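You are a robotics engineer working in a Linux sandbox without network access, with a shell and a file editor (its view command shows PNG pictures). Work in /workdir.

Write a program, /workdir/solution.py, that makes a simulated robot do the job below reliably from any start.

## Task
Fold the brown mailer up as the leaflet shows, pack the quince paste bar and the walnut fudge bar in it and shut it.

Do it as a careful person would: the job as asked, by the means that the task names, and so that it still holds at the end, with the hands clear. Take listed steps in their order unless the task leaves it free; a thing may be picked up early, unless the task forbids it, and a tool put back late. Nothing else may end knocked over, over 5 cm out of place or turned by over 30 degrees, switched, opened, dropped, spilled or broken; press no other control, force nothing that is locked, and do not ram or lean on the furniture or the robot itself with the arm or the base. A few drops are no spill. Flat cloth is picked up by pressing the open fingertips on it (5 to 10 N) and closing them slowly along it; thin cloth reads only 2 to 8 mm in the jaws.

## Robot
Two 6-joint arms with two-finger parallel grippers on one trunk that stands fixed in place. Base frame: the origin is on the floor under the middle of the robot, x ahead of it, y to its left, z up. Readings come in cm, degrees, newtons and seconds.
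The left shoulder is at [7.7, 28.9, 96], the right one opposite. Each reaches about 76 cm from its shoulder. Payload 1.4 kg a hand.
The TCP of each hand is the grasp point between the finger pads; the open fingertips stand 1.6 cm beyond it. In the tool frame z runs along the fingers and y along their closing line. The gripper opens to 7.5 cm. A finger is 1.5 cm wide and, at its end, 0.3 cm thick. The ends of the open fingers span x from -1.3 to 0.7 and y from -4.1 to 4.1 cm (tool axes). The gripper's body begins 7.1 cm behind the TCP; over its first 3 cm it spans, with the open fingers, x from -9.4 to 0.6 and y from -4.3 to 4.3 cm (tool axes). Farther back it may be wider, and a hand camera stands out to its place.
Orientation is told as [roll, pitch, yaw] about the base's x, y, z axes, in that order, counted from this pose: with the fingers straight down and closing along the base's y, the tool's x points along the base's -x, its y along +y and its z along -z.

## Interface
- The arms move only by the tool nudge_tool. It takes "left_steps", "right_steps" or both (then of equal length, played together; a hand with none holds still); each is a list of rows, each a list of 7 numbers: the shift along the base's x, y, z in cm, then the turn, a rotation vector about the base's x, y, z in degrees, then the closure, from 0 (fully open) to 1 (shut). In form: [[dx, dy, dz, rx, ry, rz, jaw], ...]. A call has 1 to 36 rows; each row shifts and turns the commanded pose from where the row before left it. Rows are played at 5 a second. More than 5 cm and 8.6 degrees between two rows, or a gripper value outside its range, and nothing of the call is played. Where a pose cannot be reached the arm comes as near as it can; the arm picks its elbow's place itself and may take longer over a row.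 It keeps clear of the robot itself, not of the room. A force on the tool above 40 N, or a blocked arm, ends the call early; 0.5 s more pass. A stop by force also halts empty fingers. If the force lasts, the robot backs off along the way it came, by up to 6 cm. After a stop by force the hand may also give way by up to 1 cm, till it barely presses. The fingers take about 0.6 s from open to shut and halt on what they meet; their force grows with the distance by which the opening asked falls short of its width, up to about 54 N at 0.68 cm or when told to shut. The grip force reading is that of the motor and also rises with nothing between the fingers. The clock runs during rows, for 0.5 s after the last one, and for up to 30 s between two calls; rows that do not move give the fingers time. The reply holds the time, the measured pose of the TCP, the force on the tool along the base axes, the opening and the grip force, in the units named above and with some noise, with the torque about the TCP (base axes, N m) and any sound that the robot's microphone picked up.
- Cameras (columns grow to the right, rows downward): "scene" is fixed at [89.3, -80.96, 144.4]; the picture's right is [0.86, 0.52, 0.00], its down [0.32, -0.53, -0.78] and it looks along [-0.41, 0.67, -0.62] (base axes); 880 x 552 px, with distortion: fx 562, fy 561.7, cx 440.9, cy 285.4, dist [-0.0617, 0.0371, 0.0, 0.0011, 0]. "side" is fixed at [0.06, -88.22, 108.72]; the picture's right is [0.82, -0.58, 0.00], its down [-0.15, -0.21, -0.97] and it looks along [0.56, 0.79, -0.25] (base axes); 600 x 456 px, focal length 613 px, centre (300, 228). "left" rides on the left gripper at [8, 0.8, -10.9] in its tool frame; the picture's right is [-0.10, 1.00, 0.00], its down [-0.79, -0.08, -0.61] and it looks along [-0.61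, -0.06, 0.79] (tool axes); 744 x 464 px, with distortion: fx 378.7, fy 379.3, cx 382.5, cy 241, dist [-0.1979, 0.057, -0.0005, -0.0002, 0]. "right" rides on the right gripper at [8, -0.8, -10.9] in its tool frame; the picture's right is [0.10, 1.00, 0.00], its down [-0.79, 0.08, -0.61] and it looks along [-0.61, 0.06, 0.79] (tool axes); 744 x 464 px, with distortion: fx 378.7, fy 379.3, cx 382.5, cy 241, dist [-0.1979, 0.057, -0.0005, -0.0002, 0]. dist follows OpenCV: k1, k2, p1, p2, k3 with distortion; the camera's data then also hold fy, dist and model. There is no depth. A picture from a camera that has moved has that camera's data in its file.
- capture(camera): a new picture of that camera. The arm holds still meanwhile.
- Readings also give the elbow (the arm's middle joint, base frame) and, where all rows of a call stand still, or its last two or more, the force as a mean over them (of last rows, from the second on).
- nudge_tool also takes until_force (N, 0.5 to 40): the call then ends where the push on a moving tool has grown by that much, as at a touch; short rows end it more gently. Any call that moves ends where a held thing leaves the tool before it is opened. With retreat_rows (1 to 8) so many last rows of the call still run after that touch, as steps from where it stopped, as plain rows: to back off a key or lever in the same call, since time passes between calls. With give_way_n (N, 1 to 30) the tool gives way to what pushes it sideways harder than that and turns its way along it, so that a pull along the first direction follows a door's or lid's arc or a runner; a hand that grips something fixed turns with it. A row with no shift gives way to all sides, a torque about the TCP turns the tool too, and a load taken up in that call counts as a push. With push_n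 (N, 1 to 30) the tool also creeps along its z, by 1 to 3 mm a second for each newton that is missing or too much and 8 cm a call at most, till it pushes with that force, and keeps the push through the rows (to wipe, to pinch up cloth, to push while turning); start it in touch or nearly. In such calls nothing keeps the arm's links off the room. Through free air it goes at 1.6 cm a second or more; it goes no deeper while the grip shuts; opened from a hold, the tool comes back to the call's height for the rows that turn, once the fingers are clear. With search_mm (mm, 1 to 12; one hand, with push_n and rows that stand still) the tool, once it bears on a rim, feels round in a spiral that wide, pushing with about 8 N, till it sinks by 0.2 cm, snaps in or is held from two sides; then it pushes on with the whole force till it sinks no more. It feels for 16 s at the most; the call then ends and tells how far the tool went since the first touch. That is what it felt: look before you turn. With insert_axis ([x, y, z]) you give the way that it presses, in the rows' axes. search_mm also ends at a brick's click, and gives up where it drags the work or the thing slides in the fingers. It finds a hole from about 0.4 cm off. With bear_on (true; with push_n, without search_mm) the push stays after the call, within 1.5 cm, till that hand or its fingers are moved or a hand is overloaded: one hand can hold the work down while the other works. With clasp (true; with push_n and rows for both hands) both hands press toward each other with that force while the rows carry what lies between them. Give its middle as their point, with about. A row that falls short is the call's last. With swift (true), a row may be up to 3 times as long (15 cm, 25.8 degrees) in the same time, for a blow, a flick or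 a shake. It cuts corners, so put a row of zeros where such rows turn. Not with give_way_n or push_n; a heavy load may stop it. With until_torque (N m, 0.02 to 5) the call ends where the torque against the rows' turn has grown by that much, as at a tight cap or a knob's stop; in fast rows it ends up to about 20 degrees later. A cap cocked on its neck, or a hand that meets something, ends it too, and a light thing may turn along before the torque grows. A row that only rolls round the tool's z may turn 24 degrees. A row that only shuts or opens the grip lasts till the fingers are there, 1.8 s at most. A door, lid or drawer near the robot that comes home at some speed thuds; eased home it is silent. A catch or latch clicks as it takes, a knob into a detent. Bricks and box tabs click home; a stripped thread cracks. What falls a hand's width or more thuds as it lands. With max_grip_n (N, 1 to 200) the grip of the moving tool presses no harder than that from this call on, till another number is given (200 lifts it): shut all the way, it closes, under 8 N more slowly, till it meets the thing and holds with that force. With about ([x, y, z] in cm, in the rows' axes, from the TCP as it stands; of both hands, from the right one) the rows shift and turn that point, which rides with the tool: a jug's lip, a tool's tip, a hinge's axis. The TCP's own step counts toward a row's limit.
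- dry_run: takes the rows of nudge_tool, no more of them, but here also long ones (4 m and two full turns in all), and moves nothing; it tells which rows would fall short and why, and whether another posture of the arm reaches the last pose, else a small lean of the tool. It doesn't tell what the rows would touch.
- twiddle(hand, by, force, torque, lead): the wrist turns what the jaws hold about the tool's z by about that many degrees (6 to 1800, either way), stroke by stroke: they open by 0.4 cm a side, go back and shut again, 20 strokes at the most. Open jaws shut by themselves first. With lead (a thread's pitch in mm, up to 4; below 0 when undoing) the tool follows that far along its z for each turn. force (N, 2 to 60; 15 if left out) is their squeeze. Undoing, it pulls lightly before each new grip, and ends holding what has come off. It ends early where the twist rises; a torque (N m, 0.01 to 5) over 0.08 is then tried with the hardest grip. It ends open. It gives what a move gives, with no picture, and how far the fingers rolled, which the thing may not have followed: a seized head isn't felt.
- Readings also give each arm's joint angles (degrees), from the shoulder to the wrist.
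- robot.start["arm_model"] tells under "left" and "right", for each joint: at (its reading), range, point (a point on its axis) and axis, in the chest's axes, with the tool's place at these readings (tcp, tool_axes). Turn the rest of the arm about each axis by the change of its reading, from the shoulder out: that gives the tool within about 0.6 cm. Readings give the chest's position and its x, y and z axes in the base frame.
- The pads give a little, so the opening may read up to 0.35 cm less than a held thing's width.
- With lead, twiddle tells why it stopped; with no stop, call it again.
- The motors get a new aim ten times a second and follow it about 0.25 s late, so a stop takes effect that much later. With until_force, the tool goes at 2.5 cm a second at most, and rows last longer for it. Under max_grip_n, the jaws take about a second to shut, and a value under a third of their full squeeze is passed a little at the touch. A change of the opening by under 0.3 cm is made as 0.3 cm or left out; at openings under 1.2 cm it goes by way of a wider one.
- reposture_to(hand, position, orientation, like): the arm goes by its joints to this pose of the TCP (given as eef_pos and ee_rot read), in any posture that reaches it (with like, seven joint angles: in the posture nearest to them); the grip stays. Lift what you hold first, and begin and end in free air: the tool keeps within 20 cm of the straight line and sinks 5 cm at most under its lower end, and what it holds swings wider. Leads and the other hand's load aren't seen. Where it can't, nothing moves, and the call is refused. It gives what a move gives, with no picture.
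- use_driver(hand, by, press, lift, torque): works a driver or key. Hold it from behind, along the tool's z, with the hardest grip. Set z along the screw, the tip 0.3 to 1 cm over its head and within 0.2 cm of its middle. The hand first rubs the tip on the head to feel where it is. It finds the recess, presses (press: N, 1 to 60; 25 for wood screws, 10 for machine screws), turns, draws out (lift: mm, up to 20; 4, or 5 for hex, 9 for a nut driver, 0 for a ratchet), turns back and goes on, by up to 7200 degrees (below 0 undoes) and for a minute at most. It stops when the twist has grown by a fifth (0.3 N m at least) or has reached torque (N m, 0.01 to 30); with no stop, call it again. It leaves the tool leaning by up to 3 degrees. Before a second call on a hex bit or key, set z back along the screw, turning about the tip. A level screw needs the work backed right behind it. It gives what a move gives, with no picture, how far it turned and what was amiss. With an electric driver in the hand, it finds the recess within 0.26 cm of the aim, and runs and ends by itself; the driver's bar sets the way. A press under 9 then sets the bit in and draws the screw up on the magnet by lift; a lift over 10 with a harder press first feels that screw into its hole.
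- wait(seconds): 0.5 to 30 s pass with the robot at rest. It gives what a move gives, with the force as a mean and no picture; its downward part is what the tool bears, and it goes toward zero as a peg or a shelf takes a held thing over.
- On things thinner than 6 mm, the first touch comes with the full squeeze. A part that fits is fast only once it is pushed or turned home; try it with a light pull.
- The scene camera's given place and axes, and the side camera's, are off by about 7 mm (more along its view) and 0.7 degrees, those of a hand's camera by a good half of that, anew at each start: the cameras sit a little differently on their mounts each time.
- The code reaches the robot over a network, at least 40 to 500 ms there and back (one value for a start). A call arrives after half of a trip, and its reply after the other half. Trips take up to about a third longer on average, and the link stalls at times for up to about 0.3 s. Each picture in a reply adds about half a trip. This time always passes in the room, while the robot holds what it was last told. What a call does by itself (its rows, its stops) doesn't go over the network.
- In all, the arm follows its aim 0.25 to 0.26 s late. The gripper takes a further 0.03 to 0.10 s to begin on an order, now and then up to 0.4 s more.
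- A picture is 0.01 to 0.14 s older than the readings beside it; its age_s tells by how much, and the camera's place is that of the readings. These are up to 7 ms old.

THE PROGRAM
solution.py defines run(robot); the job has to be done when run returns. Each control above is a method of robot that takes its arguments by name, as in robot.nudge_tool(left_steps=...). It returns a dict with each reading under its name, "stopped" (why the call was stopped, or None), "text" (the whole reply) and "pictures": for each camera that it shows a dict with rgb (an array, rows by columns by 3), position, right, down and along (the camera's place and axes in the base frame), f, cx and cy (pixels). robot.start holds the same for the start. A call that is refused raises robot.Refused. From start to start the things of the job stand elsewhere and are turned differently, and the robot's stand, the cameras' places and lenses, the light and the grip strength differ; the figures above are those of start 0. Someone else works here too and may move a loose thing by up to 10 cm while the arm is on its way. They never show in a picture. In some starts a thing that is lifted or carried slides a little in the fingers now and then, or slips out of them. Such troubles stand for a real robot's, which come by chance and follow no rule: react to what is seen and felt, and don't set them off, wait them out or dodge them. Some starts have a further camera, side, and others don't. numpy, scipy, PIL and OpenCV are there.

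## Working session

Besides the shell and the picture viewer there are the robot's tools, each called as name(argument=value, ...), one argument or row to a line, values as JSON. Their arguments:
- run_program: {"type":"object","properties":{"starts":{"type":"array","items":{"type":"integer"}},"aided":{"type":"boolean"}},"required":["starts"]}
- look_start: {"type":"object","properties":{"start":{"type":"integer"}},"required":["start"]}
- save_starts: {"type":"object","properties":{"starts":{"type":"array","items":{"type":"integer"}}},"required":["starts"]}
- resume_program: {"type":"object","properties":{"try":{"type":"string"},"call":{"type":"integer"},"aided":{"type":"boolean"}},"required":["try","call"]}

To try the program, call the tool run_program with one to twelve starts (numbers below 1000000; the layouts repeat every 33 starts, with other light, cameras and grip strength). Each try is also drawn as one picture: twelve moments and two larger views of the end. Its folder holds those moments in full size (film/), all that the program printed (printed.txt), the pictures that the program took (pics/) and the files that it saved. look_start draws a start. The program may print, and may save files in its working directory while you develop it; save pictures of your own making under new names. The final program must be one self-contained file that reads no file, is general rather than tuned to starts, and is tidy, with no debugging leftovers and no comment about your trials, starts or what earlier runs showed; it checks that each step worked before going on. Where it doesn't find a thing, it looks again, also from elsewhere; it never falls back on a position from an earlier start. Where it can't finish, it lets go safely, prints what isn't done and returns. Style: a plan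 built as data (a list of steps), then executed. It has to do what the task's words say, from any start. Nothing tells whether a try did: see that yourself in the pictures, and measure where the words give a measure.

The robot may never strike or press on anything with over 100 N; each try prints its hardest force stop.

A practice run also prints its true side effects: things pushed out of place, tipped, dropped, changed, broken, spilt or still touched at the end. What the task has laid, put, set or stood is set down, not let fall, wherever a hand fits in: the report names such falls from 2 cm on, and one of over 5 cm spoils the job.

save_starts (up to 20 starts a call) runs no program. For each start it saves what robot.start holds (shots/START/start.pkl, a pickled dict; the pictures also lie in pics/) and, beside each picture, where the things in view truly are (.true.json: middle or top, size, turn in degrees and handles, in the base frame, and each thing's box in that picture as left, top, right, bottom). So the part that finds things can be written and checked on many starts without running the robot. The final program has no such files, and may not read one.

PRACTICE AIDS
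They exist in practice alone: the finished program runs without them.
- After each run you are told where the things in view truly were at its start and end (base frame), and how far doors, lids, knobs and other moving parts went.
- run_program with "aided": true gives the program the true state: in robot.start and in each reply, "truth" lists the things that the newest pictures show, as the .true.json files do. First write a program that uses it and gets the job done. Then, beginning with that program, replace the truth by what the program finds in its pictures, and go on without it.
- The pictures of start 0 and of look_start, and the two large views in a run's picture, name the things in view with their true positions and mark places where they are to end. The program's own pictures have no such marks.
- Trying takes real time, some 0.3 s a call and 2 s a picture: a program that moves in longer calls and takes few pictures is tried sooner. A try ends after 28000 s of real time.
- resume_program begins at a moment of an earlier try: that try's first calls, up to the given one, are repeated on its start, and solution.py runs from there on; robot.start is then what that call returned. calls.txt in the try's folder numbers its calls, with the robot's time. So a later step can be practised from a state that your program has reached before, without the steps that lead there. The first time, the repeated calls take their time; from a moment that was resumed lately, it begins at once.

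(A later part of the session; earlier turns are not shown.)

```bash
cd /workdir && cat src/50_body.py src/55_looking.py
```

```text
# ---------------------------------------------------------------- moving

LONGEST_LEAD = vec(4, 4, 2.5)


class Body:
    """The robot with what it believes: moves the hands to true poses and takes pictures."""

    def __init__(self, robot):
        self.robot = robot
        self.arms = {name: Arm(name, robot.start) for name in HANDS}
        self.belief = Belief(self.arms)
        self.sounds, self.pictures = [], []
        self.depth = None               # how far from the robot the blank is to be folded
        self.bars = {}                  # each bar's place as last seen
        self.done = set()               # what was heard or felt to be done

    def read(self, reply):
        for arm in self.arms.values():
            arm.read(reply)
        self.sounds.append(reply.get("heard", ""))

    def heard(self, sound):
        return sound in "".join(self.sounds)

    def wait(self, seconds):
        self.read(self.robot.wait(seconds=seconds))

    def picture(self, camera):
        reply = self.robot.capture(camera=camera)
        self.sounds.append(reply.get("heard", ""))
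        return Picture(camera, reply["pictures"][camera], self.belief)

    def look(self, *cameras, shift=0.6, yaw=2.0):
        """Fit the belief to new pictures, searching around if the mailer is not where it was. Gives how far it moved."""
        belief, before = self.belief, self.belief.place.copy()
        self.pictures = [self.picture(camera) for camera in ("scene",) + (cameras or HANDS)]
        belief.loosen(shift, yaw)
        if not belief.learn(self.pictures):
            belief.find(self.pictures, (14, 14, 45), (2, 2, 9))
            if not belief.learn(self.pictures):
                belief.reset(Belief.PLACE, before, (2, 2, 5))
                raise Trouble("the mailer is not to be seen")
        return np.linalg.norm((belief.place - before) * (1, 1, 0.2))

    def regain(self):
        """After a stop, the robot's command is not known exactly: set it anew. The hands have to be in free air."""
        for arm in self.arms.values():
            if arm.adrift:
                tilt = Rotation.from_matrix(arm.command[:3, :3] @ FINGERS_DOWN).as_euler("xyz", degrees=True)
                self.read(self.robot.reposture_to(hand=arm.name, position=arm.command[:3, 3].tolist(),
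                                                  orientation=tilt.tolist(), like=np.insert(arm.asked, 2, 0).tolist()))
                arm.adrift = False

    def reaches(self, routes, margin=2):
        for hand, route in routes.items():
            arm = self.arms[hand]
            joints = arm.posture(route[0])[0]
            for aim in route:
                joints, miss = arm.solve(aim.pose(), joints)
                if miss > 0.1 or abs(joints - arm.limits).min() < margin:
                    return False
        return True

    def travel(self, aims, pace=3.5, rest=0):
        """Go through free air, turning the tools the way round that their wrists allow; straight, where that can be."""
        def route(arm, aim, straight):
            last, vias = arm.posture(aim)[0], []
            for share in np.linspace(0, 1, 5 if straight else 9)[1:-1]:
                joints = arm.goal + (last - arm.goal) * share
                tool = arm.foot(arm.flaws) @ arm.chain(joints + arm.flaws[:6])[0]
                via = replace(arm.aim.toward(aim, share), axes=tool[:3, :3])
                joints, miss = arm.solve(via.pose(), joints)
                if not straight or miss > 0.1 or abs(joints - arm.limits).min() < 6:
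                    via = replace(via, point=carry(tool, via.at))
                vias.append(via)
            return vias + [aim]

        try:
            self.move({hand: route(self.arms[hand], aim, True) for hand, aim in aims.items()}, pace, rest)
        except OutOfReach:
            self.move({hand: route(self.arms[hand], aim, False) for hand, aim in aims.items()}, pace, rest)

    def move(self, routes, pace=2.0, rest=0, **options):
        """Take hands through their aims in step with each other, by `pace` cm a row, and slow down at the end."""
        routes = {hand: [route] if isinstance(route, Aim) else route for hand, route in routes.items()}
        arms = [self.arms[hand] for hand in routes]
        saved = [(arm.aim, arm.goal, arm.lead) for arm in arms]
        commands, legs = [], list(zip(*routes.values()))
        try:
            for number, leg in enumerate(legs, 1):
                count = max(rows_between(arm.aim, aim, pace) for arm, aim in zip(arms, leg))
                shares = np.arange(1, count + 1) / count
                for share in np.r_[shares[:-1], 1 - 0.25 / count, 1] if number == len(legs) else shares:
                    aims = [arm.aim.toward(aim, share) for arm, aim in zip(arms, leg)]
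                    commands.append([(arm.command_for(aim), aim.jaw) for arm, aim in zip(arms, aims)])
                for arm, aim in zip(arms, leg):
                    arm.aim = aim
        except OutOfReach:
            for arm, state in zip(arms, saved):
                arm.aim, arm.goal, arm.lead = state
            raise
        self.play(arms, commands + commands[-1:] * rest, **options)

    def set_jaws(self, hand, opening):
        """Ask for an opening in one step: on something thin, how far it falls short of its width sets the squeeze."""
        arm = self.arms[hand]
        arm.aim = replace(arm.aim, jaw=1 - opening / FULL_OPENING)
        self.play([arm], [[(arm.asked, arm.aim.jaw)]] * 4, max_grip_n=200)

    def play(self, arms, commands, **options):
        """Send the hands' commands as rows, in as few calls as they fit in."""
        rows = {arm.name: [] for arm in arms}
        for command in commands:
            goals = [arm.chain(joints)[0] for arm, (joints, _) in zip(arms, command)]
            steps = [np.r_[goal[:3, 3] - arm.command[:3, 3], turn_between(arm.command[:3, :3], goal[:3, :3])]
                     for arm, goal in zip(arms, goals)]
            parts = 1 + int(max(max(np.linalg.norm(step[:3]) / 4.9, np.linalg.norm(step[3:]) / 8.4) for step in steps))
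            for arm, step, goal, (joints, jaw) in zip(arms, steps, goals, command):
                arm.command, arm.asked, arm.jaw = goal, joints, float(np.clip(jaw, 0, 1))
                rows[arm.name] += [[*(step / parts).tolist(), arm.jaw]] * parts
        for first in range(0, len(rows[arms[0].name]), 36):
            reply = self.robot.nudge_tool(**{f"{hand}_steps": own[first:first + 36] for hand, own in rows.items()},
                                          **options)
            fault = reply["stopped"] or next((f"{key}: {reply[key]}" for key in reply if "out of reach" in key), None)
            if fault:
                for arm in arms:
                    arm.asked = np.array(reply[f"{arm.name}_joint angles"])[JOINTS]
            self.read(reply)
            if fault:
                for arm in arms:
                    arm.take_as_commanded()
                    arm.adrift = True
                if "held thing left" in fault:
                    return
                raise Trouble(f"the move was cut short ({fault})")

    def trace(self, routes, pace=0.5, rest=0, leeway=4.0):
        """Push hands from aim to aim, and after each aim make up for what they fell short of it."""
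        leads = {hand: np.zeros(3) for hand in routes}
        for aims in zip(*routes.values()):
            self.move({hand: aim.moved(leads[hand], aim.force) for hand, aim in zip(routes, aims)}, pace, rest)
            for hand, aim in zip(routes, aims):
                miss = aim.point - self.arms[hand].tip(aim.at)
                if np.linalg.norm(miss) > leeway:
                    raise Trouble(f"the {hand} hand has strayed from its way")
                leads[hand] = np.clip(leads[hand] + 0.8 * miss, -LONGEST_LEAD, LONGEST_LEAD)

    def at(self, u, v, z):
        """A point given in the mailer's axes."""
        return carry(self.belief.poses()["floor"], (u, v, z))

    def way(self, u, v, z):
        """A direction given in the mailer's axes."""
        return turn(UP * self.belief.place[2]) @ vec(u, v, z)

    def panel(self, name, angles=()):
        """A panel's pose, with some creases at other angles than they are believed to be."""
        return panel_poses(self.belief.place, [dict(angles).get(c, self.belief.angle(c)) for c in CREASES])[name]

    def local(self, point):
        return carry(np.linalg.inv(self.belief.poses()["floor"]), point)


def rows_between(first, second, pace):
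    distance = np.linalg.norm(carry(first.pose(), second.at) - second.point)
    twist = np.linalg.norm(turn_between(first.axes, second.axes))
    return int(np.ceil(max(distance / pace, twist / 7, np.linalg.norm(second.force - first.force) / 4,
                           abs(second.jaw - first.jaw) * 3, 0.1)))


def leaning(lean, toward, camera):
    """A tool that leans from upright toward one level direction, with its camera toward another."""
    upright = np.stack([unit(camera), np.cross(-UP, unit(camera)), -UP], 1)
    return turn(np.cross(UP, unit(toward)) * lean) @ upright


def bearing(degrees):
    return vec(cos(degrees), sin(degrees), 0)


def pad(axes, toward, opening=FULL_OPENING):
    """The inner corner of the fingertip that lies toward a direction, in the tool's axes."""
    return TIP + (0, np.sign(axes[:, 1] @ toward) * opening / 2, 0)


def level(vector):
    return vector * (1, 1, 0)


def withdrawn(aim, distance):
    return aim.moved(-distance * aim.axes[:, 2])


def viewpoint(target, direction, distance, rise):
    """The aim at which a hand's camera sees a target, clear of the open fingers, from this direction and rise."""
    tool = leaning(70 - rise, direction, direction)
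    return Aim(target + distance * (cos(rise) * direction + sin(rise) * UP) + tool @ (TIP - CAMERA), tool, 0)


# ---------------------------------------------------------------- looking round

VIEWS = ((115, 45, 42), (135, 44, 52), (85, 38, 50))        # bearing, distance and rise of the hands' cameras


def stand_back(body):
    """Take both hands clear of the mailer and look at it, from one side after another till it is seen."""
    middle = np.clip(body.at(0, 0, 3), (40, -10, 0), (47, 10, 100))
    for side, distance, rise in VIEWS:
        with suppress(Trouble):
            ways = {hand: bearing(-SIDE[hand] * side) for hand in HANDS}
            body.travel({hand: viewpoint(middle + 4 * way, way, distance, rise) for hand, way in ways.items()}, rest=1)
            body.regain()
            return body.look()
    raise Trouble("the mailer is not to be seen")


def survey(body):
    """Find the flat blank on the table, and from close views of it learn the errors of the arms and cameras."""
    belief = body.belief
    for side, distance, rise in VIEWS:
        body.travel({hand: viewpoint(vec(44, 0, TABLE), bearing(-SIDE[hand] * side), distance + 7, rise)
                     for hand in HANDS}, rest=1)
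        pictures = [body.picture(camera) for camera in ("scene",) + HANDS]
        belief.reset(Belief.PLACE, (43, 0, 0), 1)
        belief.find(pictures, (21, 30, 180), (3, 3, 10))
        if belief.learn(pictures):
            break
    else:
        raise Trouble("the mailer is not to be seen")
    body.depth = np.clip(belief.place[0] - 3, 38, 43)
    middle = np.clip(body.at(0, 6, 0), (38, -4, 0), (46, 4, 100))
    for x, y, z, lean, toward, camera in ((-4, 15, 14, 5, 0, 180), (-2, 12, 10, 40, 90, 180), (2, 14, 9, 30, 160, 200),
                                          (0, 16, 15, 15, 90, 100), (-3, 13, 9, 35, 100, 110)):
        body.travel({hand: Aim(middle + (x, -s * y, z), leaning(lean, bearing(-s * toward), bearing(-s * camera)), 0)
                     for hand, s in SIDE.items()}, rest=2)
        pictures = [body.picture(hand) for hand in HANDS]
        for picture in pictures:
            belief.see_fingertips(picture)
        if not belief.learn(pictures):
            body.look()
    body.done.add("survey")
```

```bash
cd /workdir && cat src/60_skills.py
```

```text
# ---------------------------------------------------------------- handling the card

FIN = vec(-1.8, 0, 0.45)        # a point on the sloping edge of the fingers, on the side away from the camera
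# Pairs of places on the blank's rim between which two fingertips can hold it, in both orders and on both halves:
# for each place u, v and the bearing from which it is open.
NOOKS = [[(s * u, v, 90 - s * (90 - way)) for u, v, way in pair[::order]] for s, order, pair in product((1, -1), (1, -1), (
    [(14.7, 6.3, 45), (-14.7, -6.3, 225)], [(10.2, 12.2, 20), (-10.2, 12.2, 160)], [(10.2, 12.2, 20), (-14.7, -6.3, 225)],
    [(8.6, 22.6, 35), (-14.7, -6.3, 225)], [(8.6, 22.6, 35), (3, -12, -90)], [(3, 28.4, 90), (3, -12, -90)]))]
EAR_FOLDED = 70
AHEAD = vec(1, 0, 0)
FACING = vec(41, 0, -90)        # the mailer's place once its front and back wall stand: lid away from the robot


def hand_toward(direction):
    return "left" if direction[1] > 0 else "right"


def homeward(body, hand, point):
    return unit(level(body.arms[hand].points[0] - point))


def ease_off(body, shifts):
    """Take the push off hands where they have got to, and draw them away."""
    routes = {}
    for hand, shift in shifts.items():
        arm = body.arms[hand]
        here = replace(arm.aim, point=arm.tip(arm.aim.at))
        routes[hand] = [here.moved(0.1 * unit(shift)), here.moved(shift)]
    body.move(routes)


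def crosswise(body):
    """Where the flat blank is to lie: with its lid to the left or to the right, whichever is nearer."""
    yaw = 180 * round(body.belief.place[2] / 180)
    return vec(body.depth, -9 * cos(yaw), yaw)


def slide_routes(place, motion, nooks, lean):
    """The aims of two fingertips that stand on the table and carry the flat blank along between two of its nooks."""
    floors = [panel_poses(place + motion * share, [])["floor"] for share in np.linspace(0, 1, 7)]
    points = np.array([carry(floor, [(u, v, 0) for u, v, _ in nooks]) for floor in floors])
    routes = {}
    for hand, nook, own, other in zip(HANDS, nooks, points.swapaxes(0, 1), points.swapaxes(0, 1)[::-1]):
        inwards, ways, out = unit(other - own), unit(np.gradient(own, axis=0)), bearing(place[2] + nook[2])
        backs = np.cross(UP, inwards) * SIDE[hand]
        tools = [leaning(np.interp(point[0], (28, 56), (3, lean)), back, back) for point, back in zip(own, backs)]
        aims = [Aim(point + 0.7 * abs(tool[2, 0]) * UP, tool, 1, 2.5 * inward + 1.2 * (way - UP))
                for point, tool, inward, way in zip(own, tools, inwards, ways)]
        routes[hand] = [aims[0].moved(2 * out + 7 * UP), aims[0].moved(2 * out + 0.7 * UP), aims[0].moved(2 * out, -2 * UP),
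                        aims[0].moved(0, -2.5 * out - 1.5 * UP)] + aims
    return routes


def slide_blank(body):
    """Take the flat blank between two fingertips, and slide and turn it as far toward its place as they reach."""
    place = body.belief.place.copy()
    gap = crosswise(body) - place

    def skew(routes):
        """How far the fingertips stand behind one another, at the worst; too near the robot counts as well."""
        left, right = (np.array([aim.point for aim in routes[hand]]) for hand in HANDS)
        return np.degrees(np.arccos(unit(left - right)[:, 1].min())) + 8 * max(0, 29 - np.r_[left, right][:, 0].min())

    for share, lean in product((1, 0.8, 0.6, 0.4, 0.2), (15, 30)):
        choices = sorted((slide_routes(place, gap * share, nooks, lean) for nooks in NOOKS), key=skew)
        routes = next((routes for routes in choices if skew(routes) < 48 and body.reaches(routes)), None)
        if routes:
            break
    else:
        raise Trouble("the mailer is out of reach")
    body.travel({hand: route[0] for hand, route in routes.items()})
    if body.look() > 1:
        raise Trouble("the mailer has been moved")
    body.move({hand: route[1] for hand, route in routes.items()}, pace=2.5)
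    body.move({hand: route[2:4] for hand, route in routes.items()}, pace=0.6, rest=1)
    body.trace({hand: route[4:] for hand, route in routes.items()}, pace=1)
    ease_off(body, {hand: 6 * UP - level(route[-1].force) / 4 for hand, route in routes.items()})
    body.belief.state[Belief.PLACE] += gap * share
    body.belief.loosen(1.5, 5)


def hold_down(body, hand, point, tool, press=20):
    down = Aim(point, tool, 1)
    body.move({hand: [withdrawn(down, 7), withdrawn(down, 0.7)]}, pace=3)
    body.move({hand: down.moved(0, -press * UP)}, pace=0.6)


def against_holder(body, hand, aims, **options):
    """Take one hand through its aims while the other holds the mailer down and takes up half the sideways push."""
    hold = body.arms[OTHER[hand]].aim
    body.move({hand: aims, OTHER[hand]: [hold.moved(0, hold.force * UP - level(aim.force) / 2) for aim in aims]},
              **options)


def spot(name, reach, along, depth=0.0):
    """A point of the flat blank: from a panel's hinge outward, along the hinge, and below the panel's middle."""
    panel = PANELS[name]
    return panel.pivot + panel.out * reach + panel.axis * along - UP * depth


def springback(name, angle):
    """The moment with which a crease resists being folded slowly."""
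    return PANELS[name].stiffness * min(angle, 0.35 * angle + 12)


def pry(body, hand, name, along, push, angle):
    """Press a finger against a flat panel's edge and raise it by friction, so that it stays a little off the table."""
    panel, arm = PANELS[name], body.arms[hand]
    out, edge = body.way(*panel.out), spot(name, panel.reach, along, 0.05)

    def aim(now, push):
        place, tool = body.panel(name, {name: now}), leaning(15 - now / 2, out, np.cross(out, UP) * -np.sign(out[1]))
        force = place[:3, :3] @ (-push * panel.out + UP * (1 + 2 * springback(name, now) / panel.reach))
        return Aim(carry(place, edge), tool, 0.55, force, pad(tool, out, 0.45 * FULL_OPENING))

    touch, lift = aim(0, 0).moved(0), 0
    body.travel({hand: touch.moved(1.5 * out + 6 * UP)})
    body.move({hand: touch.moved(1.2 * out + 0.7 * UP)}, pace=3)
    route = [touch.moved(1.2 * out, -2 * UP), touch.moved(0, -2 * UP - 5 * out), touch.moved(0, -2 * UP - push * out)]
    against_holder(body, hand, route, pace=0.5)
    for now in np.minimum(angle, np.linspace(0, 1.5 * angle, 7)):
        goal = aim(now, push)
        against_holder(body, hand, [goal.moved(lift * UP, goal.force)], pace=0.25, rest=3 * (now == angle))
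        if (goal.point - arm.tip(goal.at)) @ out > 1.8:
            break
        lift = np.clip(lift + 0.7 * (goal.point - arm.tip(goal.at))[2], -1, 1.5)
    here = replace(arm.aim, point=arm.tip(touch.at))
    against_holder(body, hand, [here.moved(0.5 * out), here.moved(2 * out), here.moved(4 * out + 7 * UP)], pace=1.5)
    body.belief.guess(name, 13, 6)


def pry_open(body, hand, name, along):
    """Pry a flat panel up, harder each time, till a fingertip fits under its edge."""
    for push in (15, 17, 20):
        if body.belief.angle(name) < 8:
            pry(body, hand, name, along, push, 36 - max(0, body.belief.angle(name)))
            body.look()
    if body.belief.angle(name) < 6:
        raise Trouble(f"the {name} does not come off the table")


def pressing(body, name, angles, point, tool, extra=0.0):
    """The aim at which a shut fingertip holds a panel, and the creases that it hangs on, at these angles."""
    place = body.panel(name, angles)
    force = springback(name, angles[name]) / ((point - PANELS[name].pivot) @ PANELS[name].out) + extra
    return Aim(carry(place, point), tool, 1, place[:3, 2] * force)


def near_side(body):
    """The sign of u on the robot's side, when the mailer lies crosswise."""
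    return -np.sign(body.way(1, 0, 0)[0])


def wall_aims(body, name, angles, reach=4.6, **options):
    """The aims at which a fingertip holds the front or the back wall at these angles."""
    panel = PANELS[name]
    point = spot(name, reach, 3 * near_side(body) * panel.axis[0], 0.4)
    tool = leaning(55, body.way(*panel.out), -AHEAD)
    return [pressing(body, name, {name: angle}, point, tool, **options) for angle in angles]


def slip_under(body, hand, name, u, depth):
    """Slide a shut fingertip along the table under the raised edge of a panel."""
    panel = PANELS[name]
    out = body.way(*panel.out)
    low = Aim(body.at(u, 0, 0.3) + out * (panel.hinge + panel.reach), leaning(55, out, -AHEAD), 1)
    body.move({hand: [low.moved(2 * out + 2 * UP), low.moved(1.5 * out, -1.5 * UP)]}, pace=1.5)
    body.trace({hand: [low.moved(-share * depth * out, -3 * out) for share in (0.3, 0.7, 1)]})


def overfold_wall(body, hand, name, angles):
    """Push a wall past upright and hold it there till its crease has given."""
    body.belief.guess(name, 68, 10)
    body.trace({hand: wall_aims(body, name, (*angles, 120, 120))})
    body.wait(3)
    body.move({hand: [aim.moved(0) for aim in wall_aims(body, name, (80, 50))]})


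def raise_front_wall(body):
    body.belief.settle()
    back, u = body.way(0, 1, 0), 3 * near_side(body)
    hand, tool = hand_toward(-back), leaning(25, back, -AHEAD)
    body.travel({OTHER[hand]: Aim(body.at(u, 6, 10), tool, 1)})
    hold_down(body, OTHER[hand], body.at(u, 2, BOARD), tool)
    pry_open(body, hand, "front wall", -u)
    slip_under(body, hand, "front wall", u, 1.8)
    overfold_wall(body, hand, "front wall", (25, 45, 65, 85, 105))
    ease_off(body, {hand: -6 * back + 5 * UP, OTHER[hand]: 3 * back + 9 * UP})


def raise_back_wall(body):
    """Lift the lid by its tuck flap till the back wall stays off the table, then get behind that wall and raise it."""
    back, u = body.way(0, 1, 0), 3 * near_side(body)
    hand, holding, tool = hand_toward(back), leaning(32, -back, -AHEAD), leaning(55, back, -AHEAD)
    holder = OTHER[hand]

    def around(radius, angle):
        return Aim(body.at(u, 5.65 + radius * cos(angle), radius * sin(angle)), tool, 1)

    body.travel({holder: Aim(body.at(0, -6, 13), holding, 1), hand: Aim(body.at(0, 32, 12), leaning(15, back, -AHEAD), 0.55)})
    lying = body.belief.angle("back wall") < 20
    if lying and body.belief.angle("tuck flap") < 9:
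        body.move({holder: Aim(body.at(0, 10, 9), holding, 1)}, pace=3)
        hold_down(body, holder, body.at(u, 17.5, BOARD), holding)
        pry_open(body, hand, "tuck flap", u)
        ease_off(body, {holder: 8 * UP})
    hold_down(body, holder, body.at(u, 0, BOARD), holding)
    body.belief.guess("back wall", 45, 20)
    if lying:
        radius = np.interp(body.belief.angle("tuck flap"), (20, 55), (19.7, 16.8))
        slip_under(body, hand, "tuck flap", u, 22.7 - radius)
        body.move({hand: [around(radius - angle / 90, angle) for angle in range(10, 101, 15)]}, pace=1.2, rest=8)
        body.move({hand: [around(20, 80), around(24, 55)]}, pace=2.5)
    body.move({hand: [around(25, 30), around(17, 11)]}, pace=2.5)
    body.trace({hand: [around(9, 19)]})
    overfold_wall(body, hand, "back wall", (40, 55, 70, 85, 105))
    ease_off(body, {hand: 5 * back + 1 * UP, holder: -3 * back + 9 * UP})
    body.move({hand: body.arms[hand].aim.moved(14 * back + 5 * UP)}, pace=3)
    body.belief.guess("lid", 0, 5)


def squeeze_walls(body, angle=148):
    """Fold the front and the back wall toward each other, so far that they spring back to upright."""
    walls = {hand_toward(body.way(*PANELS[name].out)): name for name in ("front wall", "back wall")}
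    outs = {hand: body.way(*PANELS[name].out) for hand, name in walls.items()}
    firsts = {hand: wall_aims(body, name, [body.belief.angle(name)], 5.3)[0] for hand, name in walls.items()}
    body.travel({hand: aim.moved((17 if walls[hand] == "back wall" else 8) * outs[hand] + 6 * UP)
                 for hand, aim in firsts.items()})
    body.move({hand: [aim.moved(4 * outs[hand]), aim.moved(outs[hand])] for hand, aim in firsts.items()})
    routes = {}
    for hand, name in walls.items():
        routes[hand] = [aim.moved(0, level(aim.force) * 0.3 - UP) for aim in wall_aims(body, name, (80, 95), 4.9)]
        routes[hand] += [aim.moved(0, aim.force * 0.7) for aim in wall_aims(body, name, (108, 120), 4.9)]
        routes[hand] += wall_aims(body, name, [131], 4.9)
        routes[hand] += wall_aims(body, name, [141], 4.9, extra=6) + wall_aims(body, name, [angle] * 3, 4.9, extra=13)
    body.trace(routes, rest=2, leeway=1.8)
    body.wait(4)
    body.move({hand: [aim.moved(0, aim.force * share) for aim, share in zip(wall_aims(body, name, (120, 95, 70)), (0.6, 0.1, 0))]
               for hand, name in walls.items()}, pace=1)
    body.move({hand: body.arms[hand].aim.moved(9 * outs[hand] + 3 * UP) for hand in HANDS})
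    for name in walls.values():
        body.belief.guess(name, 87, 6)
    for hand in HANDS:
        body.belief.guess(f"{hand} front ear", -7, 10)
        body.belief.guess(f"{hand} back ear", -15, 12)
    body.belief.guess("lid", -6, 5)
    body.belief.loosen(1.5, 4)


def gap_to(body, goal):
    return np.r_[goal[:2] - body.belief.place[:2], wrap(goal[2] - body.belief.place[2])]


def turn_by_front_wall(body):
    """Pinch the standing front wall and turn the mailer to face the robot, as far as the wrist allows."""
    place, wall, gap = body.belief.place.copy(), body.panel("front wall"), gap_to(body, FACING)
    hand = hand_toward(body.at(0, -20, 0))
    grip, floor = carry(wall, spot("front wall", 2.6, 0)), body.panel("floor")
    upright = wall[:3, :3] @ PANELS["front wall"].out

    def stroke(side, share):
        across = side * wall[:3, 0]
        start = pose(grip, np.stack([across, np.cross(-upright, across), -upright], 1))
        places = [panel_poses(place + gap * part, [])["floor"] @ np.linalg.inv(floor) @ start
                  for part in np.linspace(0, share, 7)]
        return [Aim(there[:3, 3], there[:3, :3], 1) for there in places]

    side, share = next((side, share) for share in np.linspace(1, 0, 11) for side in (1, -1)
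                       if body.reaches({hand: stroke(side, share)}, margin=8))
    route = stroke(side, share)
    start = replace(route[0], jaw=0.55)
    body.travel({hand: start.moved(9 * upright)})
    body.move({hand: start})
    body.move({hand: route[0]}, rest=4, max_grip_n=15)
    body.move({hand: route[1:]}, pace=1)
    end = replace(route[-1], jaw=0.6)
    body.move({hand: [end, end]}, rest=2)
    body.move({hand: end.moved(9 * UP)})
    body.belief.state[Belief.PLACE] += gap * share
    body.belief.loosen(1, 4)
    for name in ("front wall", "back wall"):
        body.belief.guess(name, body.belief.angle(name) - 2, 3)


def in_box(hand, out=15, back=28, roll=0):
    """A tool that leans to its own side and toward the robot, its camera turned from the robot toward that side."""
    up = unit(vec(-np.tan(np.radians(back)), -SIDE[hand] * np.tan(np.radians(out)), 1))
    return leaning(np.degrees(np.arccos(up[2])), level(up), bearing(180 + SIDE[hand] * roll))


def fold_ear(body, hand, wall, angle=146):
    """Sweep an ear inward past square. The fingertip pushes low, so that the ear's wall is swayed little."""
    name, end = f"{hand} {wall} ear", 1 if wall == "back" else -1

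    def aim(now, reach, height):
        back = np.interp(now, (30, 90), (10, 20) if wall == "back" else (20, 5))
        point = vec(SIDE[hand] * (9 + reach), end * (5.65 + height), -0.25)
        push = pressing(body, name, {name: now}, point, in_box(hand, 30, back, -72))
        return push.moved(0, push.force - UP * np.linalg.norm(push.force) * 0.6 * (now > 80))

    first = aim(body.belief.angle(name) - 25, 4.4, 2.2).moved(0)
    outside = first.moved(body.way(SIDE[hand] * 6, 0, 0))
    body.move({hand: [outside.moved(8 * UP), outside, first]}, pace=2)
    path = [(10, 4.4, 2.2), (40, 4.3, 2.4), (70, 4, 2.8), (95, 3.7, 2.6), (115, 3.7, 2.1), (132, 3.7, 1.7)]
    body.trace({hand: [aim(*step) for step in path + [(angle, 3.7, 1.3)] * 3]}, rest=1)
    body.move({hand: [aim(115, 3.7, 1.5).moved(0, -UP), aim(90, 3.7, 1.5).moved(0), aim(65, 3.7, 1.5).moved(0)]}, pace=1)
    body.move({hand: body.arms[hand].aim.moved(body.way(SIDE[hand] * 6, 0, 4))})
    body.belief.guess(name, 85, 10)


def fold_ears(body, hand):
    body.travel({hand: Aim(body.at(SIDE[hand] * 20, 0, 13), in_box(hand, 30, 5, -72), 1)})
    hold_floor(body, OTHER[hand])
    for wall in ("front", "back"):
        if body.belief.angle(f"{hand} {wall} ear") < EAR_FOLDED:
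            fold_ear(body, hand, wall)
            body.belief.guess(f"{wall} wall", min(body.belief.angle(f"{wall} wall"), 81), 4)
    leave_floor(body, OTHER[hand])


def flap(hand, rise, curl):
    """The crease angles of a side flap whose outer wall has risen and whose inner wall has curled so far."""
    return {f"{hand} outer wall": rise, f"{hand} wall top": curl / 2, f"{hand} inner wall": curl / 2}


def astride(body, hand, lean, back=25):
    """A tool whose jaws close across a side wall, leaning outward and toward the robot."""
    front = body.way(0, -1, 0)
    return turn(np.cross(UP, body.way(SIDE[hand], 0, 0)) * lean) @ leaning(back, front, front)


def pry_flap(body, hand, push):
    """Press a finger against a side flap's edge and curl it up by friction."""
    name, out = f"{hand} inner wall", body.way(SIDE[hand], 0, 0)
    edge = spot(name, 5.9, 0, 0.05)

    def aim(curl, push):
        place, tool = body.panel(name, flap(hand, 0, curl)), astride(body, hand, 15 - curl / 3, 0)
        force = place[:3, :3] @ (-push * PANELS[name].out + UP * (1 + 2 * springback(name, curl / 2) / 5.9))
        return Aim(carry(place, edge), tool, 0.55, force, pad(tool, out, 0.45 * FULL_OPENING))

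    touch = aim(0, 0).moved(0)
    body.travel({hand: touch.moved(1.2 * out + 8 * UP)})
    body.move({hand: touch.moved(1.2 * out + 0.7 * UP)}, pace=3)
    against_holder(body, hand, [touch.moved(1.2 * out, -2 * UP), touch.moved(0, -2 * UP - 0.8 * push * out)], pace=0.5)
    for curl, share in ((0, 0.8), (10, 1), (25, 1), (40, 0.8), (55, 0.6)):
        against_holder(body, hand, [aim(curl, push * share)], pace=0.2, rest=6 * (curl > 50))
    here = replace(body.arms[hand].aim, point=body.arms[hand].tip(touch.at))
    against_holder(body, hand, [here.moved(0.5 * out), here.moved(4.5 * out)], pace=1)
    body.belief.guess(f"{hand} wall top", 10, 6)
    body.belief.guess(name, 10, 6)


def roll_aims(body, hand, path):
    """Aims for the inner fingertip on a side flap. Where no opening is given, the outer one backs the outer wall."""
    name, out, aims = f"{hand} inner wall", body.way(SIDE[hand], 0, 0), []
    for rise, curl, reach, lean, opening in path:
        tool = astride(body, hand, lean, np.interp(lean, (30, 55), (25, 12)))
        push = pressing(body, name, flap(hand, rise, curl), spot(name, reach, 0, 0.2) - (0, 1, 0), tool)
        if opening is None:
            opening = (9.55 - abs(body.local(push.point)[0])) / cos(lean)
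            push.force = push.force * UP - 2 * out
        aims.append(replace(push, jaw=1 - opening / FULL_OPENING, at=pad(tool, -out, opening)))
    return aims


def straighten_walls(body, hand):
    """Nudge the front and the back wall upright: leaning, they hold their ears too high for a side flap to roll over."""
    out, back = body.way(SIDE[hand], 0, 0), body.way(0, 1, 0)
    touch = Aim(body.at(SIDE[hand] * 7.5, -6.2, 3.2), in_box(hand, 30, 20, -72), 1)
    body.travel({hand: touch.moved(-3.5 * back + 8 * UP)})
    body.move({hand: [touch.moved(-3.5 * back), touch.moved(0, 2 * back)]}, pace=1.5, rest=6)
    body.move({hand: [touch.moved(-1.5 * back), touch.moved(-3 * back + 11 * UP)]}, pace=1.5)
    touch = Aim(body.at(SIDE[hand] * 7.8, 6.5, 2.8), astride(body, hand, 50, 0), 1)
    way_in = [touch.moved(11 * out + 4 * back + 7 * UP), touch.moved(8 * out + 4.5 * back), touch.moved(4.5 * back)]
    body.travel({hand: touch.moved(10 * out - 8 * back + 12 * UP)})
    body.move({hand: way_in}, pace=2.5)
    body.move({hand: touch.moved(0, -2 * back)}, pace=1, rest=6)
    body.move({hand: [touch.moved(1.5 * back), touch.moved(8 * out + 2 * back), touch.moved(12 * out + 8 * UP)]})
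    for name in ("front wall", "back wall"):
        body.belief.guess(name, 86, 4)


def hold_floor(body, hand):
    tool = in_box(hand, 10, 24)
    body.travel({hand: Aim(body.at(SIDE[hand] * 4, -5, 13), tool, 1)})
    hold_down(body, hand, body.at(SIDE[hand] * 2, -0.3, BOARD), tool)


def leave_floor(body, hand):
    ease_off(body, {hand: -12 * in_box(hand, 10, 24)[:, 2]})
    body.move({hand: body.arms[hand].aim.moved(body.way(SIDE[hand] * 14, 0, 0))}, pace=3)


def roll_flap(body, hand):
    """Roll a side flap up, over the ears and down into the box.

    The fingertip pushes close to the narrow top at first, so that both of its creases bend.
    """
    out = body.way(SIDE[hand], 0, 0)
    if body.belief.angle(f"{hand} outer wall") < 25:
        low = Aim(body.at(SIDE[hand] * 21.5, -1, 0.4), astride(body, hand, 55, 12), 1)
        body.move({hand: [low.moved(3 * out + 2 * UP), low.moved(2 * out), low.moved(-0.8 * out)]}, pace=1.5)
        path = [(10, 28, 4.4, 55, 0), (30, 40, 4.4, 55, 0), (50, 48, 3.8, 45, 3), (70, 54, 3, 35, 6)]
    else:
        path = [(40, 45, 3.8, 35, 6), (65, 54, 3, 35, 6)]
        body.travel({hand: roll_aims(body, hand, path)[0].moved(2 * out + 2 * UP)})
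    path += [(86, 62, 2.1, 30, 6.6), (90, 85, 1.9, 24, 5), (90, 105, 1.9, 16, None), (90, 120, 2.2, 8, None)]
    body.trace({hand: roll_aims(body, hand, path)})
    leave_floor(body, OTHER[hand])
    body.trace({hand: roll_aims(body, hand, [(90, curl, reach, 0, None) for curl, reach in ((135, 3), (150, 3.7), (162, 4))])})


def stroke_wall(body, hand):
    """Squeeze a rolled flap till its tabs stand over the slots, and stroke it down with sliding pads till they click."""
    arm, tool = body.arms[hand], astride(body, hand, 0)

    def grip(height, opening, push=0):
        return Aim(body.at(SIDE[hand] * 8.9, -1, height), tool, 1 - opening / FULL_OPENING, -push * UP)

    for opening in (0.8, 0.72, 0.86):
        body.move({hand: grip(2.9, arm.opening + 0.1)}, rest=1)
        body.set_jaws(hand, opening)
        body.trace({hand: [grip(height, opening, 9) for height in (2.4, 1.9, 1.4, 1.1, 1.1)]}, rest=3)
        body.move({hand: replace(arm.aim, point=arm.tip()).moved(0)})
        body.set_jaws(hand, 1.7)
        if body.heard("click"):
            break
    body.move({hand: grip(2.5, FULL_OPENING).moved(body.way(SIDE[hand] * 0.6, 0, 0))}, rest=2)
    body.move({hand: withdrawn(arm.aim, 10)})
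    for name, angle in zip(flap(hand, 0, 0), (89.6, 81, 98)):
        body.belief.guess(name, angle, 0.3 if body.heard("click") else 20)


def press_wall(body, hand):
    """Lay the fingers' sloping edges on a double wall and press its tabs home."""
    out = body.way(SIDE[hand], 0, 0)
    top = Aim(body.at(SIDE[hand] * 8.8, -0.6, 6.4), leaning(38, out, -out), 0.45, at=FIN)
    body.travel({hand: top.moved(3 * UP + out)})
    body.move({hand: [top.moved(0.5 * UP), top.moved(0, -18 * UP)]}, pace=1, rest=8)
    body.move({hand: [top, top.moved(5 * UP + 4 * out)]})


def fold_side(body, hand):
    """Fold a side flap over its ears into a double wall."""
    belief = body.belief

    def doubled():
        outer, top, inner = map(belief.angle, flap(hand, 0, 0))
        return outer > 82 and top + inner > 165

    body.sounds.clear()
    if doubled():
        above = Aim(body.at(SIDE[hand] * 8.9, -1, 11), astride(body, hand, 0), 0.58)
        body.travel({hand: above})
    else:
        hold_floor(body, OTHER[hand])
        if f"{OTHER[hand]} lock" not in body.done:
            straighten_walls(body, hand)
        for push in (8, 10, 12):
            if sum(map(belief.angle, flap(hand, 0, 0))) < 9:
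                pry_flap(body, hand, push)
                body.look()
        roll_flap(body, hand)
    stroke_wall(body, hand)
    if not body.heard("click"):
        stand_back(body)
    if doubled():
        press_wall(body, hand)
    belief.loosen(1, 4)
    if body.heard("click"):
        body.done.add(f"{hand} lock")
        for name in (*flap(hand, 0, 0), f"{hand} front ear", f"{hand} back ear"):
            belief.fix(name, 89.5)
        for name in ("front wall", "back wall"):
            belief.guess(name, 87, 2.5)
```

```bash
cd /workdir && cat src/65_bars.py src/70_lid.py src/80_plan.py
```

```text
# ---------------------------------------------------------------- handling the bars

BAR_GRIP = 5
TABLE_GRID = np.moveaxis(np.mgrid[18:76:0.2, -66:60:0.2, TABLE:TABLE + 1][..., 0], 0, -1)
WORK_WIDTH = 37         # the folding needs the table clear this far to either side


@dataclass(frozen=True)
class Bar:
    """A kind of bar: its wrapper's colour, its size, and the height at which it is to lie in the box."""
    name: str
    colour: str
    size: tuple
    shelf: float

    def sightings(self, picture, height):
        """The patches of its colour that have its size: for each how poor the view is, and the place (x, y, yaw)."""
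        plane = TABLE_GRID + UP * (height + 0.62 * self.size[2])
        coloured = sample(picture.likeness(self.colour), picture.project(plane)) > 0.5
        count, patches = cv2.connectedComponents(cv2.dilate(coloured.astype(np.uint8), np.ones((13, 13), np.uint8)))
        for patch in range(1, count):
            points = plane[coloured & (patches == patch)]
            middle, sides, yaw = cv2.minAreaRect(points[:, :2].astype(np.float32))
            yaw += 90 * (sides[1] > sides[0])
            sight = turn(-UP * yaw) @ (picture.place[:3, 3] - (*middle, points[0, 2]))
            expected = self.size[:2] + self.size[2] * abs(sight[:2] / sight[2])
            if (abs(np.sort(sides)[::-1] - expected) < (1.8, 1.2)).all() and len(points) > 350:
                place = vec(*middle, yaw)
                cut = sample(picture.hidden, picture.project(self.rim(place) + points[0] * UP), 1).any()
                yield np.linalg.norm(sight) + 100 * cut, place

    def find(self, pictures, height=0.0):
        """Its place as the best view shows it, or None."""
        found = [sighting for picture in pictures for sighting in self.sightings(picture, height)]
        return min(found, key=lambda sighting: sighting[0])[1] if found else None

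    def rim(self, place):
        corners = block(np.linspace(-0.5, 0.5, 7), (-0.5, 0.5), [0]) * self.size
        return carry(pose(level(place), turn(UP * place)), corners)


QUINCE = Bar("quince paste bar", "red", (13.0, 4.6, 1.9), BOARD)
FUDGE = Bar("walnut fudge bar", "yellow", (12.5, 4.4, 1.7), BOARD + QUINCE.size[2])


def find_bar(body, bar):
    """Look for a bar on the table in the last pictures, and then from other places."""
    body.bars[bar] = bar.find(body.pictures)
    for y, side in ((36, 170), (20, 150), (46, 185)):
        if body.bars[bar] is None:
            body.travel({hand: viewpoint(vec(50, -s * y, TABLE), bearing(-s * side), 44, 50) for hand, s in SIDE.items()},
                        rest=1)
            pictures = [body.picture(camera) for camera in ("scene",) + HANDS]
            body.bars[bar] = bar.find(pictures)
    if body.bars[bar] is None:
        raise Trouble(f"the {bar.name} is not to be seen")
    return body.bars[bar]


def bar_grips(body, hand, place, leans=(20, 30)):
    """The ways to hold a bar across its middle that a hand reaches; the tool leans toward one end of it."""
    middle, end = vec(*place[:2], TABLE + 0.55), bearing(place[2])
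    end = end * np.sign(end @ homeward(body, hand, middle))
    grips = [Aim(middle, leaning(lean, side * end, side * end), 0) for lean in leans for side in (1, -1)]
    return [grip for grip in grips if body.reaches({hand: [over_bar(grip), grip]}, margin=5)]


def over_bar(grip):
    """The aim from which the hand's camera sees the whole of a bar that it is about to take."""
    return grip.moved(9 * UP + 6 * unit(level(grip.axes[:, 0])))


def rake(body, hand, place):
    """Hook both fingertips behind a bar that lies out of reach and draw it nearer."""
    middle = vec(*place[:2], TABLE + 0.6)
    home, across = homeward(body, hand, middle), bearing(place[2] + 90)
    way = unit(home + 0.5 * across * np.sign(across @ home))
    beyond = -(4.2 + 6 * abs(bearing(place[2]) @ way)) * way
    hook = Aim(middle, leaning(48, way, way), 0.3)
    body.travel({hand: hook.moved(7 * UP + 4 * way)})
    body.move({hand: [hook.moved(beyond + 3 * UP), hook.moved(beyond)]}, pace=1.5)
    body.move({hand: hook.moved(9 * way, 1.5 * way)}, pace=1)
    ease_off(body, {hand: 7 * UP - 2 * way})


def apart(first, second):
    """How far two places of a bar are from each other, its turn included."""
    return np.linalg.norm([*(first - second)[:2], wrap(2 * (first - second)[2]) / 20])


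def take_bar(body, bar, leans):
    """Go to a bar, looking twice more on the way, grip it lightly and lift it just off the table. Gives the hand."""
    place = find_bar(body, bar)
    hand = hand_toward(place)
    if not bar_grips(body, hand, place, leans):
        rake(body, hand, place)
        raise Trouble(f"the {bar.name} had to be drawn nearer first")
    for _ in range(4):
        grips = bar_grips(body, hand, place, leans)
        if not grips:
            break
        body.travel({hand: over_bar(grips[0])}, rest=1)
        aimed, place = place, bar.find([body.picture(hand)])
        if place is None:
            break
        if apart(place, aimed) < 2.5:
            tool = turn(UP * wrap(2 * (place - aimed)[2]) / 2) @ grips[0].axes
            grip = Aim(vec(*place[:2], grips[0].point[2]), tool, 0)
            body.move({hand: grip.moved(3.5 * UP)}, rest=1)
            last = bar.find([body.picture(hand)])
            if last is not None and apart(last, place) < 1.2:
                body.move({hand: grip}, pace=1.2)
                body.move({hand: replace(grip, jaw=1)}, rest=9, max_grip_n=BAR_GRIP)
                body.move({hand: replace(grip.moved(1.6 * UP), jaw=1)}, pace=1)
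                still_held(body, hand, bar)
                return hand
    raise Trouble(f"the {bar.name} has been moved")


def still_held(body, hand, bar):
    if abs(body.arms[hand].opening - bar.size[1]) > 0.6:
        raise Trouble(f"the {bar.name} is not in the jaws")


def set_bar_down(body, hand, bar, aim):
    """Lower a held bar till it rests, open the jaws a little and draw them out."""
    still_held(body, hand, bar)
    body.move({hand: [aim.moved(1.3 * UP), aim.moved(-0.2 * UP)]}, pace=1.2, rest=1)
    free = replace(aim, jaw=1 - (bar.size[1] + 0.9) / FULL_OPENING)
    body.move({hand: free}, rest=3)
    body.move({hand: [free.moved(2.5 * UP), free.moved(9 * UP)]}, pace=1.5)


def room_around(body, bar, place):
    """How far a bar at this place lies from the blank's way to where it is folded, and from the room for folding."""
    rim = bar.rim(place)
    card = np.vstack([panel.rim[::3] for panel in PANELS.values()])
    swept = np.vstack([carry(pose(level(there), turn(UP * there)), card)
                       for there in np.linspace(body.belief.place, crosswise(body), 9)])
    return min(np.linalg.norm(rim[:, None] - swept, axis=2).min() - 1, abs(rim[:, 1]).min() - WORK_WIDTH)


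def out_of_the_way(body, bar):
    place = body.bars.get(bar)
    return place is not None and room_around(body, bar, place) > -0.5 and bar_grips(body, hand_toward(place), place, [20])


def clear_bar(body, bar):
    """Put a bar aside where it is clear of the folding, unless it lies so already."""
    find_bar(body, bar)
    if out_of_the_way(body, bar):
        return
    hand = take_bar(body, bar, (20, 30))
    held = body.arms[hand].aim
    spots = [vec(x, -SIDE[hand] * y, 0) for y in (42, 45, 48) for x in (43, 47)]
    spot = max(spots, key=lambda place: min(room_around(body, bar, place), 2))
    end = unit(level(held.axes[:, 0]))
    aside = Aim(vec(*spot[:2], TABLE + 0.55), turn(UP * wrap(180 - np.degrees(np.arctan2(end[1], end[0])))) @ held.axes, 1)
    body.travel({hand: aside.moved(1.3 * UP)}, pace=2)
    set_bar_down(body, hand, bar, aside)
    body.bars[bar] = spot


def pack_bar(body, bar):
    """Lay a bar lengthwise in the middle of the box, on whatever lies there already."""
    hand = take_bar(body, bar, [20])
    out = body.way(SIDE[hand], 0, 0)
    inside = Aim(body.at(0, -0.2, bar.shelf + 0.55), turn(body.way(11, 0, 0)) @ leaning(20, out, out), 1)
    above = replace(inside, point=body.at(0, -1.5, 8.5))
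    body.travel({hand: replace(inside, point=body.at(SIDE[hand] * 22, -3, 2.5))}, pace=2)
    still_held(body, hand, bar)
    if body.look(hand) > 1:
        inside, above = replace(inside, point=body.at(0, -0.2, bar.shelf + 0.55)), replace(inside, point=body.at(0, -1.5, 8.5))
    body.move({hand: [above.moved(20 * out), above]}, pace=2)
    still_held(body, hand, bar)
    body.move({hand: replace(inside, point=body.at(0, -0.6, 6))}, pace=1)
    set_bar_down(body, hand, bar, inside)
    body.move({hand: viewpoint(body.at(0, 0, 2), body.way(SIDE[hand] * 0.95, -0.3, 0), 28, 62)}, pace=3, rest=1)
    place = bar.find([body.picture(hand)], bar.shelf)
    if place is not None and abs(body.local(place)[0]) < 1.5:
        body.done.add(bar)


# ---------------------------------------------------------------- shutting the lid

def slanting(out, up, lean):
    """A tool that lies in a panel's plane and leans outward from `up`, its camera on the outer side."""
    along, across = -sin(lean) * out - cos(lean) * up, cos(lean) * out - sin(lean) * up
    return np.stack([across, np.cross(along, across), along], 1)


def tuck_grip(body, hand, tuck, lid, press=0.0, jaw=1):
    """The aim at which a hand pinches the tuck flap and presses down through the lid, so that the box stays put."""
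    place = body.panel("tuck flap", {"tuck flap": max(tuck, 8 - lid), "lid": lid})
    tool = slanting(place[:3, 0] * SIDE[hand], place[:3, 1], 38)
    return Aim(carry(place, spot("tuck flap", 1.6, 0)), tool, jaw, -press * UP)


def pinch_tuck(body, hand):
    angles = body.belief.angle("tuck flap"), body.belief.angle("lid")
    first = tuck_grip(body, hand, *angles, jaw=0.4)
    body.travel({hand: withdrawn(first, 6).moved(body.way(SIDE[hand] * 10, 0, 0))})
    body.move({hand: [withdrawn(first, 6), first]}, pace=1.5)
    body.move({hand: tuck_grip(body, hand, *angles)}, rest=4, max_grip_n=20)


def release_tuck(body, hand, tuck, lid):
    body.move({hand: [tuck_grip(body, hand, tuck, lid), tuck_grip(body, hand, tuck, lid, jaw=0.6)]}, pace=0.5, rest=2)
    clear = withdrawn(body.arms[hand].aim, 7)
    body.move({hand: [clear, clear.moved(body.way(SIDE[hand] * 16, 0, 0))]})
    body.belief.guess("tuck flap", tuck, 8)
    body.belief.guess("lid", lid, 8)


def fold_wing(body, hand):
    """Sweep a wing forward and squeeze it against the lid, so far that it springs back to square."""
    name, holder, place = f"{hand} wing", OTHER[hand], body.panel("lid", {"lid": 0})
    tool = slanting(place[:3, 0] * SIDE[hand], place[:3, 1], 60) @ turn(180 * UP)

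    def fork(now, share, opening=None):
        point, opening = vec(SIDE[hand] * 12.3, 18.4, -0.2), opening or 2.3 + 4.1 * sin(np.clip(now, -20, 90))
        push = pressing(body, name, {name: now, "lid": 0}, point, tool)
        return replace(push, jaw=1 - opening / FULL_OPENING, at=pad(tool, place[:3, 2], opening), force=push.force * share)

    pinch_tuck(body, holder)
    body.move({holder: tuck_grip(body, holder, 0, 0, 8)}, pace=0.5)
    start = min(body.belief.angle(name) - 25, 60)
    first = fork(start, 0)
    body.travel({hand: withdrawn(first, 6)})
    body.move({hand: first})
    sweep = [fork(now, 0.6) for now in np.linspace(start + 35, 128, 6)]
    body.trace({hand: sweep + [fork(138, 0.5, 3.8), fork(150, 0.3, 2.3)]}, rest=1)
    body.wait(5)
    body.move({hand: [fork(130, 0.2, 4.5), fork(100, 0), fork(70, 0)]}, pace=0.8)
    body.move({hand: body.arms[hand].aim.moved(body.way(SIDE[hand] * 12, 0, 3))})
    release_tuck(body, holder, 0, 0)
    body.belief.guess(name, 90, 8)


def crease_tuck(body, hand="right", angle=95):
    """Bend the tuck flap forward, and then the lid, till its wings are in the box."""
    pinch_tuck(body, hand)
    now = body.belief.angle("tuck flap")
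    body.move({hand: [tuck_grip(body, hand, *step, 7) for step in np.linspace((now, -3), (angle, -15), 8)]}, pace=0.5, rest=12)
    body.move({hand: [tuck_grip(body, hand, 75, -8, 4), tuck_grip(body, hand, 52, 0, 4)]}, pace=0.5)
    body.trace({hand: [tuck_grip(body, hand, *step, 3) for step in ((48, 12), (45, 22), (42, 29), (38, 35))]}, rest=2)
    body.wait(3)
    body.move({hand: tuck_grip(body, hand, 43, 26)}, pace=0.5)
    release_tuck(body, hand, 48, 16)


def back_box(body, hand):
    """Set a finger against the middle of the back wall, nudging the box a little to be sure of the touch."""
    out, back = body.way(SIDE[hand], 0, 0), body.way(0, 1, 0)
    tool = turn(UP * 11 * SIDE[hand]) @ turn(body.way(-8, 0, 0)) @ leaning(45, out, -out)
    touch = Aim(body.at(-SIDE[hand] * 1.5, 6.3, 4.6), tool, 1)
    body.travel({hand: touch.moved(14 * out + 2.5 * back + 5 * UP)})
    body.move({hand: [touch.moved(2 * out + 2.5 * back + 3 * UP), touch.moved(2 * back)]})
    body.move({hand: touch}, pace=0.4, rest=2)


def tuck_in(body, hand="right", opening=3.7):
    """With one finger on the tuck flap and one on the lid, steer the flap inside the front wall and shut the lid."""
    back_box(body, OTHER[hand])
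    body.look(shift=1, yaw=4)
    out, backer = body.way(SIDE[hand], 0, 0), body.arms[OTHER[hand]]
    backing = replace(backer.aim, point=backer.tip())

    def tool_for(lid):
        return turn(body.way(max(lid - 34, 12), 0, 0)) @ leaning(18, out, out)

    def fork(now, lid):
        push = pressing(body, "tuck flap", {"tuck flap": now, "lid": lid}, spot("tuck flap", 3.3, 0, 0.35), tool_for(lid))
        return replace(push, jaw=1 - opening / FULL_OPENING, at=pad(push.axes, body.way(0, -1, 0), opening),
                       force=push.force * np.interp(now, (55, 105), (0, 1)))

    def cap(lid, push, opening=6.5):
        place, tool = body.panel("lid", {"lid": lid}), tool_for(min(lid, 70))
        return Aim(carry(place, spot("lid", 8.2, 0, 0.35)), tool, 1 - opening / FULL_OPENING, push * place[:3, 2],
                   pad(tool, UP, opening))

    first = fork(body.belief.angle("tuck flap") - 15, body.belief.angle("lid"))
    body.travel({hand: withdrawn(first, 4)})
    body.move({hand: first}, pace=1.5)
    path = [(54, 26), (59, 37), (67, 45), (80, 47), (95, 49), (107, 51), (112, 52), (112, 58), (111, 64), (109, 70), (109, 70)]
    forks = [fork(*step) for step in path]
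    body.trace({hand: forks, backer.name: [backing.moved(0, -0.7 * level(aim.force)) for aim in forks]}, rest=1)
    body.move({hand: [cap(71, 2, opening), cap(72, 2)], backer.name: [backing, backing.moved(body.way(0, 1, 0))]}, pace=0.5)
    body.move({hand: [cap(80, 3), cap(90, 4), cap(92, 10)]}, pace=0.5, rest=25)
    ease_off(body, {hand: 8 * UP, backer.name: -8 * backing.axes[:, 2]})
    body.belief.guess("lid", 88, 10)
    body.belief.guess("tuck flap", 88, 10)
    body.belief.loosen(1, 4)


# ---------------------------------------------------------------- the plan

def folded(least, *creases):
    return lambda body: min(map(body.belief.angle, creases)) >= least


def noted(what):
    return lambda body: what in body.done


def placed(goal, leeway):
    return lambda body: (abs(gap_to(body, goal(body))) < leeway).all()


@dataclass
class Step:
    goal: str
    action: Callable
    check: Callable
    tries: int = 3


PLAN = [
    Step("find the mailer", survey, noted("survey"), 2),
    *(Step(f"clear the {bar.name} out of the way", partial(clear_bar, bar=bar), partial(out_of_the_way, bar=bar), 5)
      for bar in (QUINCE, FUDGE)),
    Step("lay the blank crosswise", slide_blank, placed(crosswise, (1.8, 2.5, 7)), 7),
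    Step("raise the front wall", raise_front_wall, folded(60, "front wall")),
    Step("raise the back wall", raise_back_wall, folded(58, "back wall")),
    Step("stand both walls upright", squeeze_walls, folded(78, "front wall", "back wall")),
    Step("turn the mailer to face the robot", turn_by_front_wall, placed(lambda body: FACING, (1.5, 2.5, 5)), 5),
    *(Step(f"fold the {hand} ears in", partial(fold_ears, hand=hand),
           folded(EAR_FOLDED, f"{hand} front ear", f"{hand} back ear")) for hand in HANDS),
    *(Step(f"fold and lock the {hand} side wall", partial(fold_side, hand=hand), noted(f"{hand} lock"))
      for hand in reversed(HANDS)),
    *(Step(f"pack the {bar.name}", partial(pack_bar, bar=bar), noted(bar), 4) for bar in (QUINCE, FUDGE)),
    *(Step(f"fold the {hand} wing", partial(fold_wing, hand=hand), folded(82, f"{hand} wing")) for hand in HANDS),
    Step("fold the tuck flap", crease_tuck, folded(38, "tuck flap")),
    Step("shut the lid", tuck_in, folded(85, "lid")),
]


def let_go(body):
    """Take the push off both hands, set down what they carry, open their jaws and draw them out."""
    for hand, arm in body.arms.items():
        free = Aim(arm.tip(), arm.true_pose()[:3, :3], arm.jaw)
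        with suppress(Trouble, body.robot.Refused):
            body.move({hand: free}, rest=2)
            if arm.jaw == 1 and arm.opening > 3:
                body.move({hand: free.moved((TABLE + 0.3 - free.point[2]) * UP)}, pace=0.5, until_force=6)
    for hand, arm in body.arms.items():
        free = Aim(arm.tip(), arm.true_pose()[:3, :3], 0.8 if arm.opening < 0.5 else 0)
        with suppress(Trouble, body.robot.Refused):
            body.move({hand: free}, rest=3)
            body.move({hand: withdrawn(free, 10)})


def carry_out(body, step):
    """Try a step, and stand back and look after each try, till its check holds."""
    for _ in range(step.tries):
        if step.check(body):
            break
        try:
            step.action(body)
        except (Trouble, body.robot.Refused) as trouble:
            print(f"{step.goal}: {trouble}")
            let_go(body)
        stand_back(body)
    return step.check(body)


def run(robot):
    body = Body(robot)
    for number, step in enumerate(PLAN):
        try:
            if carry_out(body, step):
                continue
        except (Trouble, robot.Refused) as trouble:
            print(f"{step.goal}: {trouble}")
            let_go(body)
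        print("Not done:", "; ".join(step.goal for step in PLAN[number:]))
        return
    print("The mailer is folded, packed and shut.")
```

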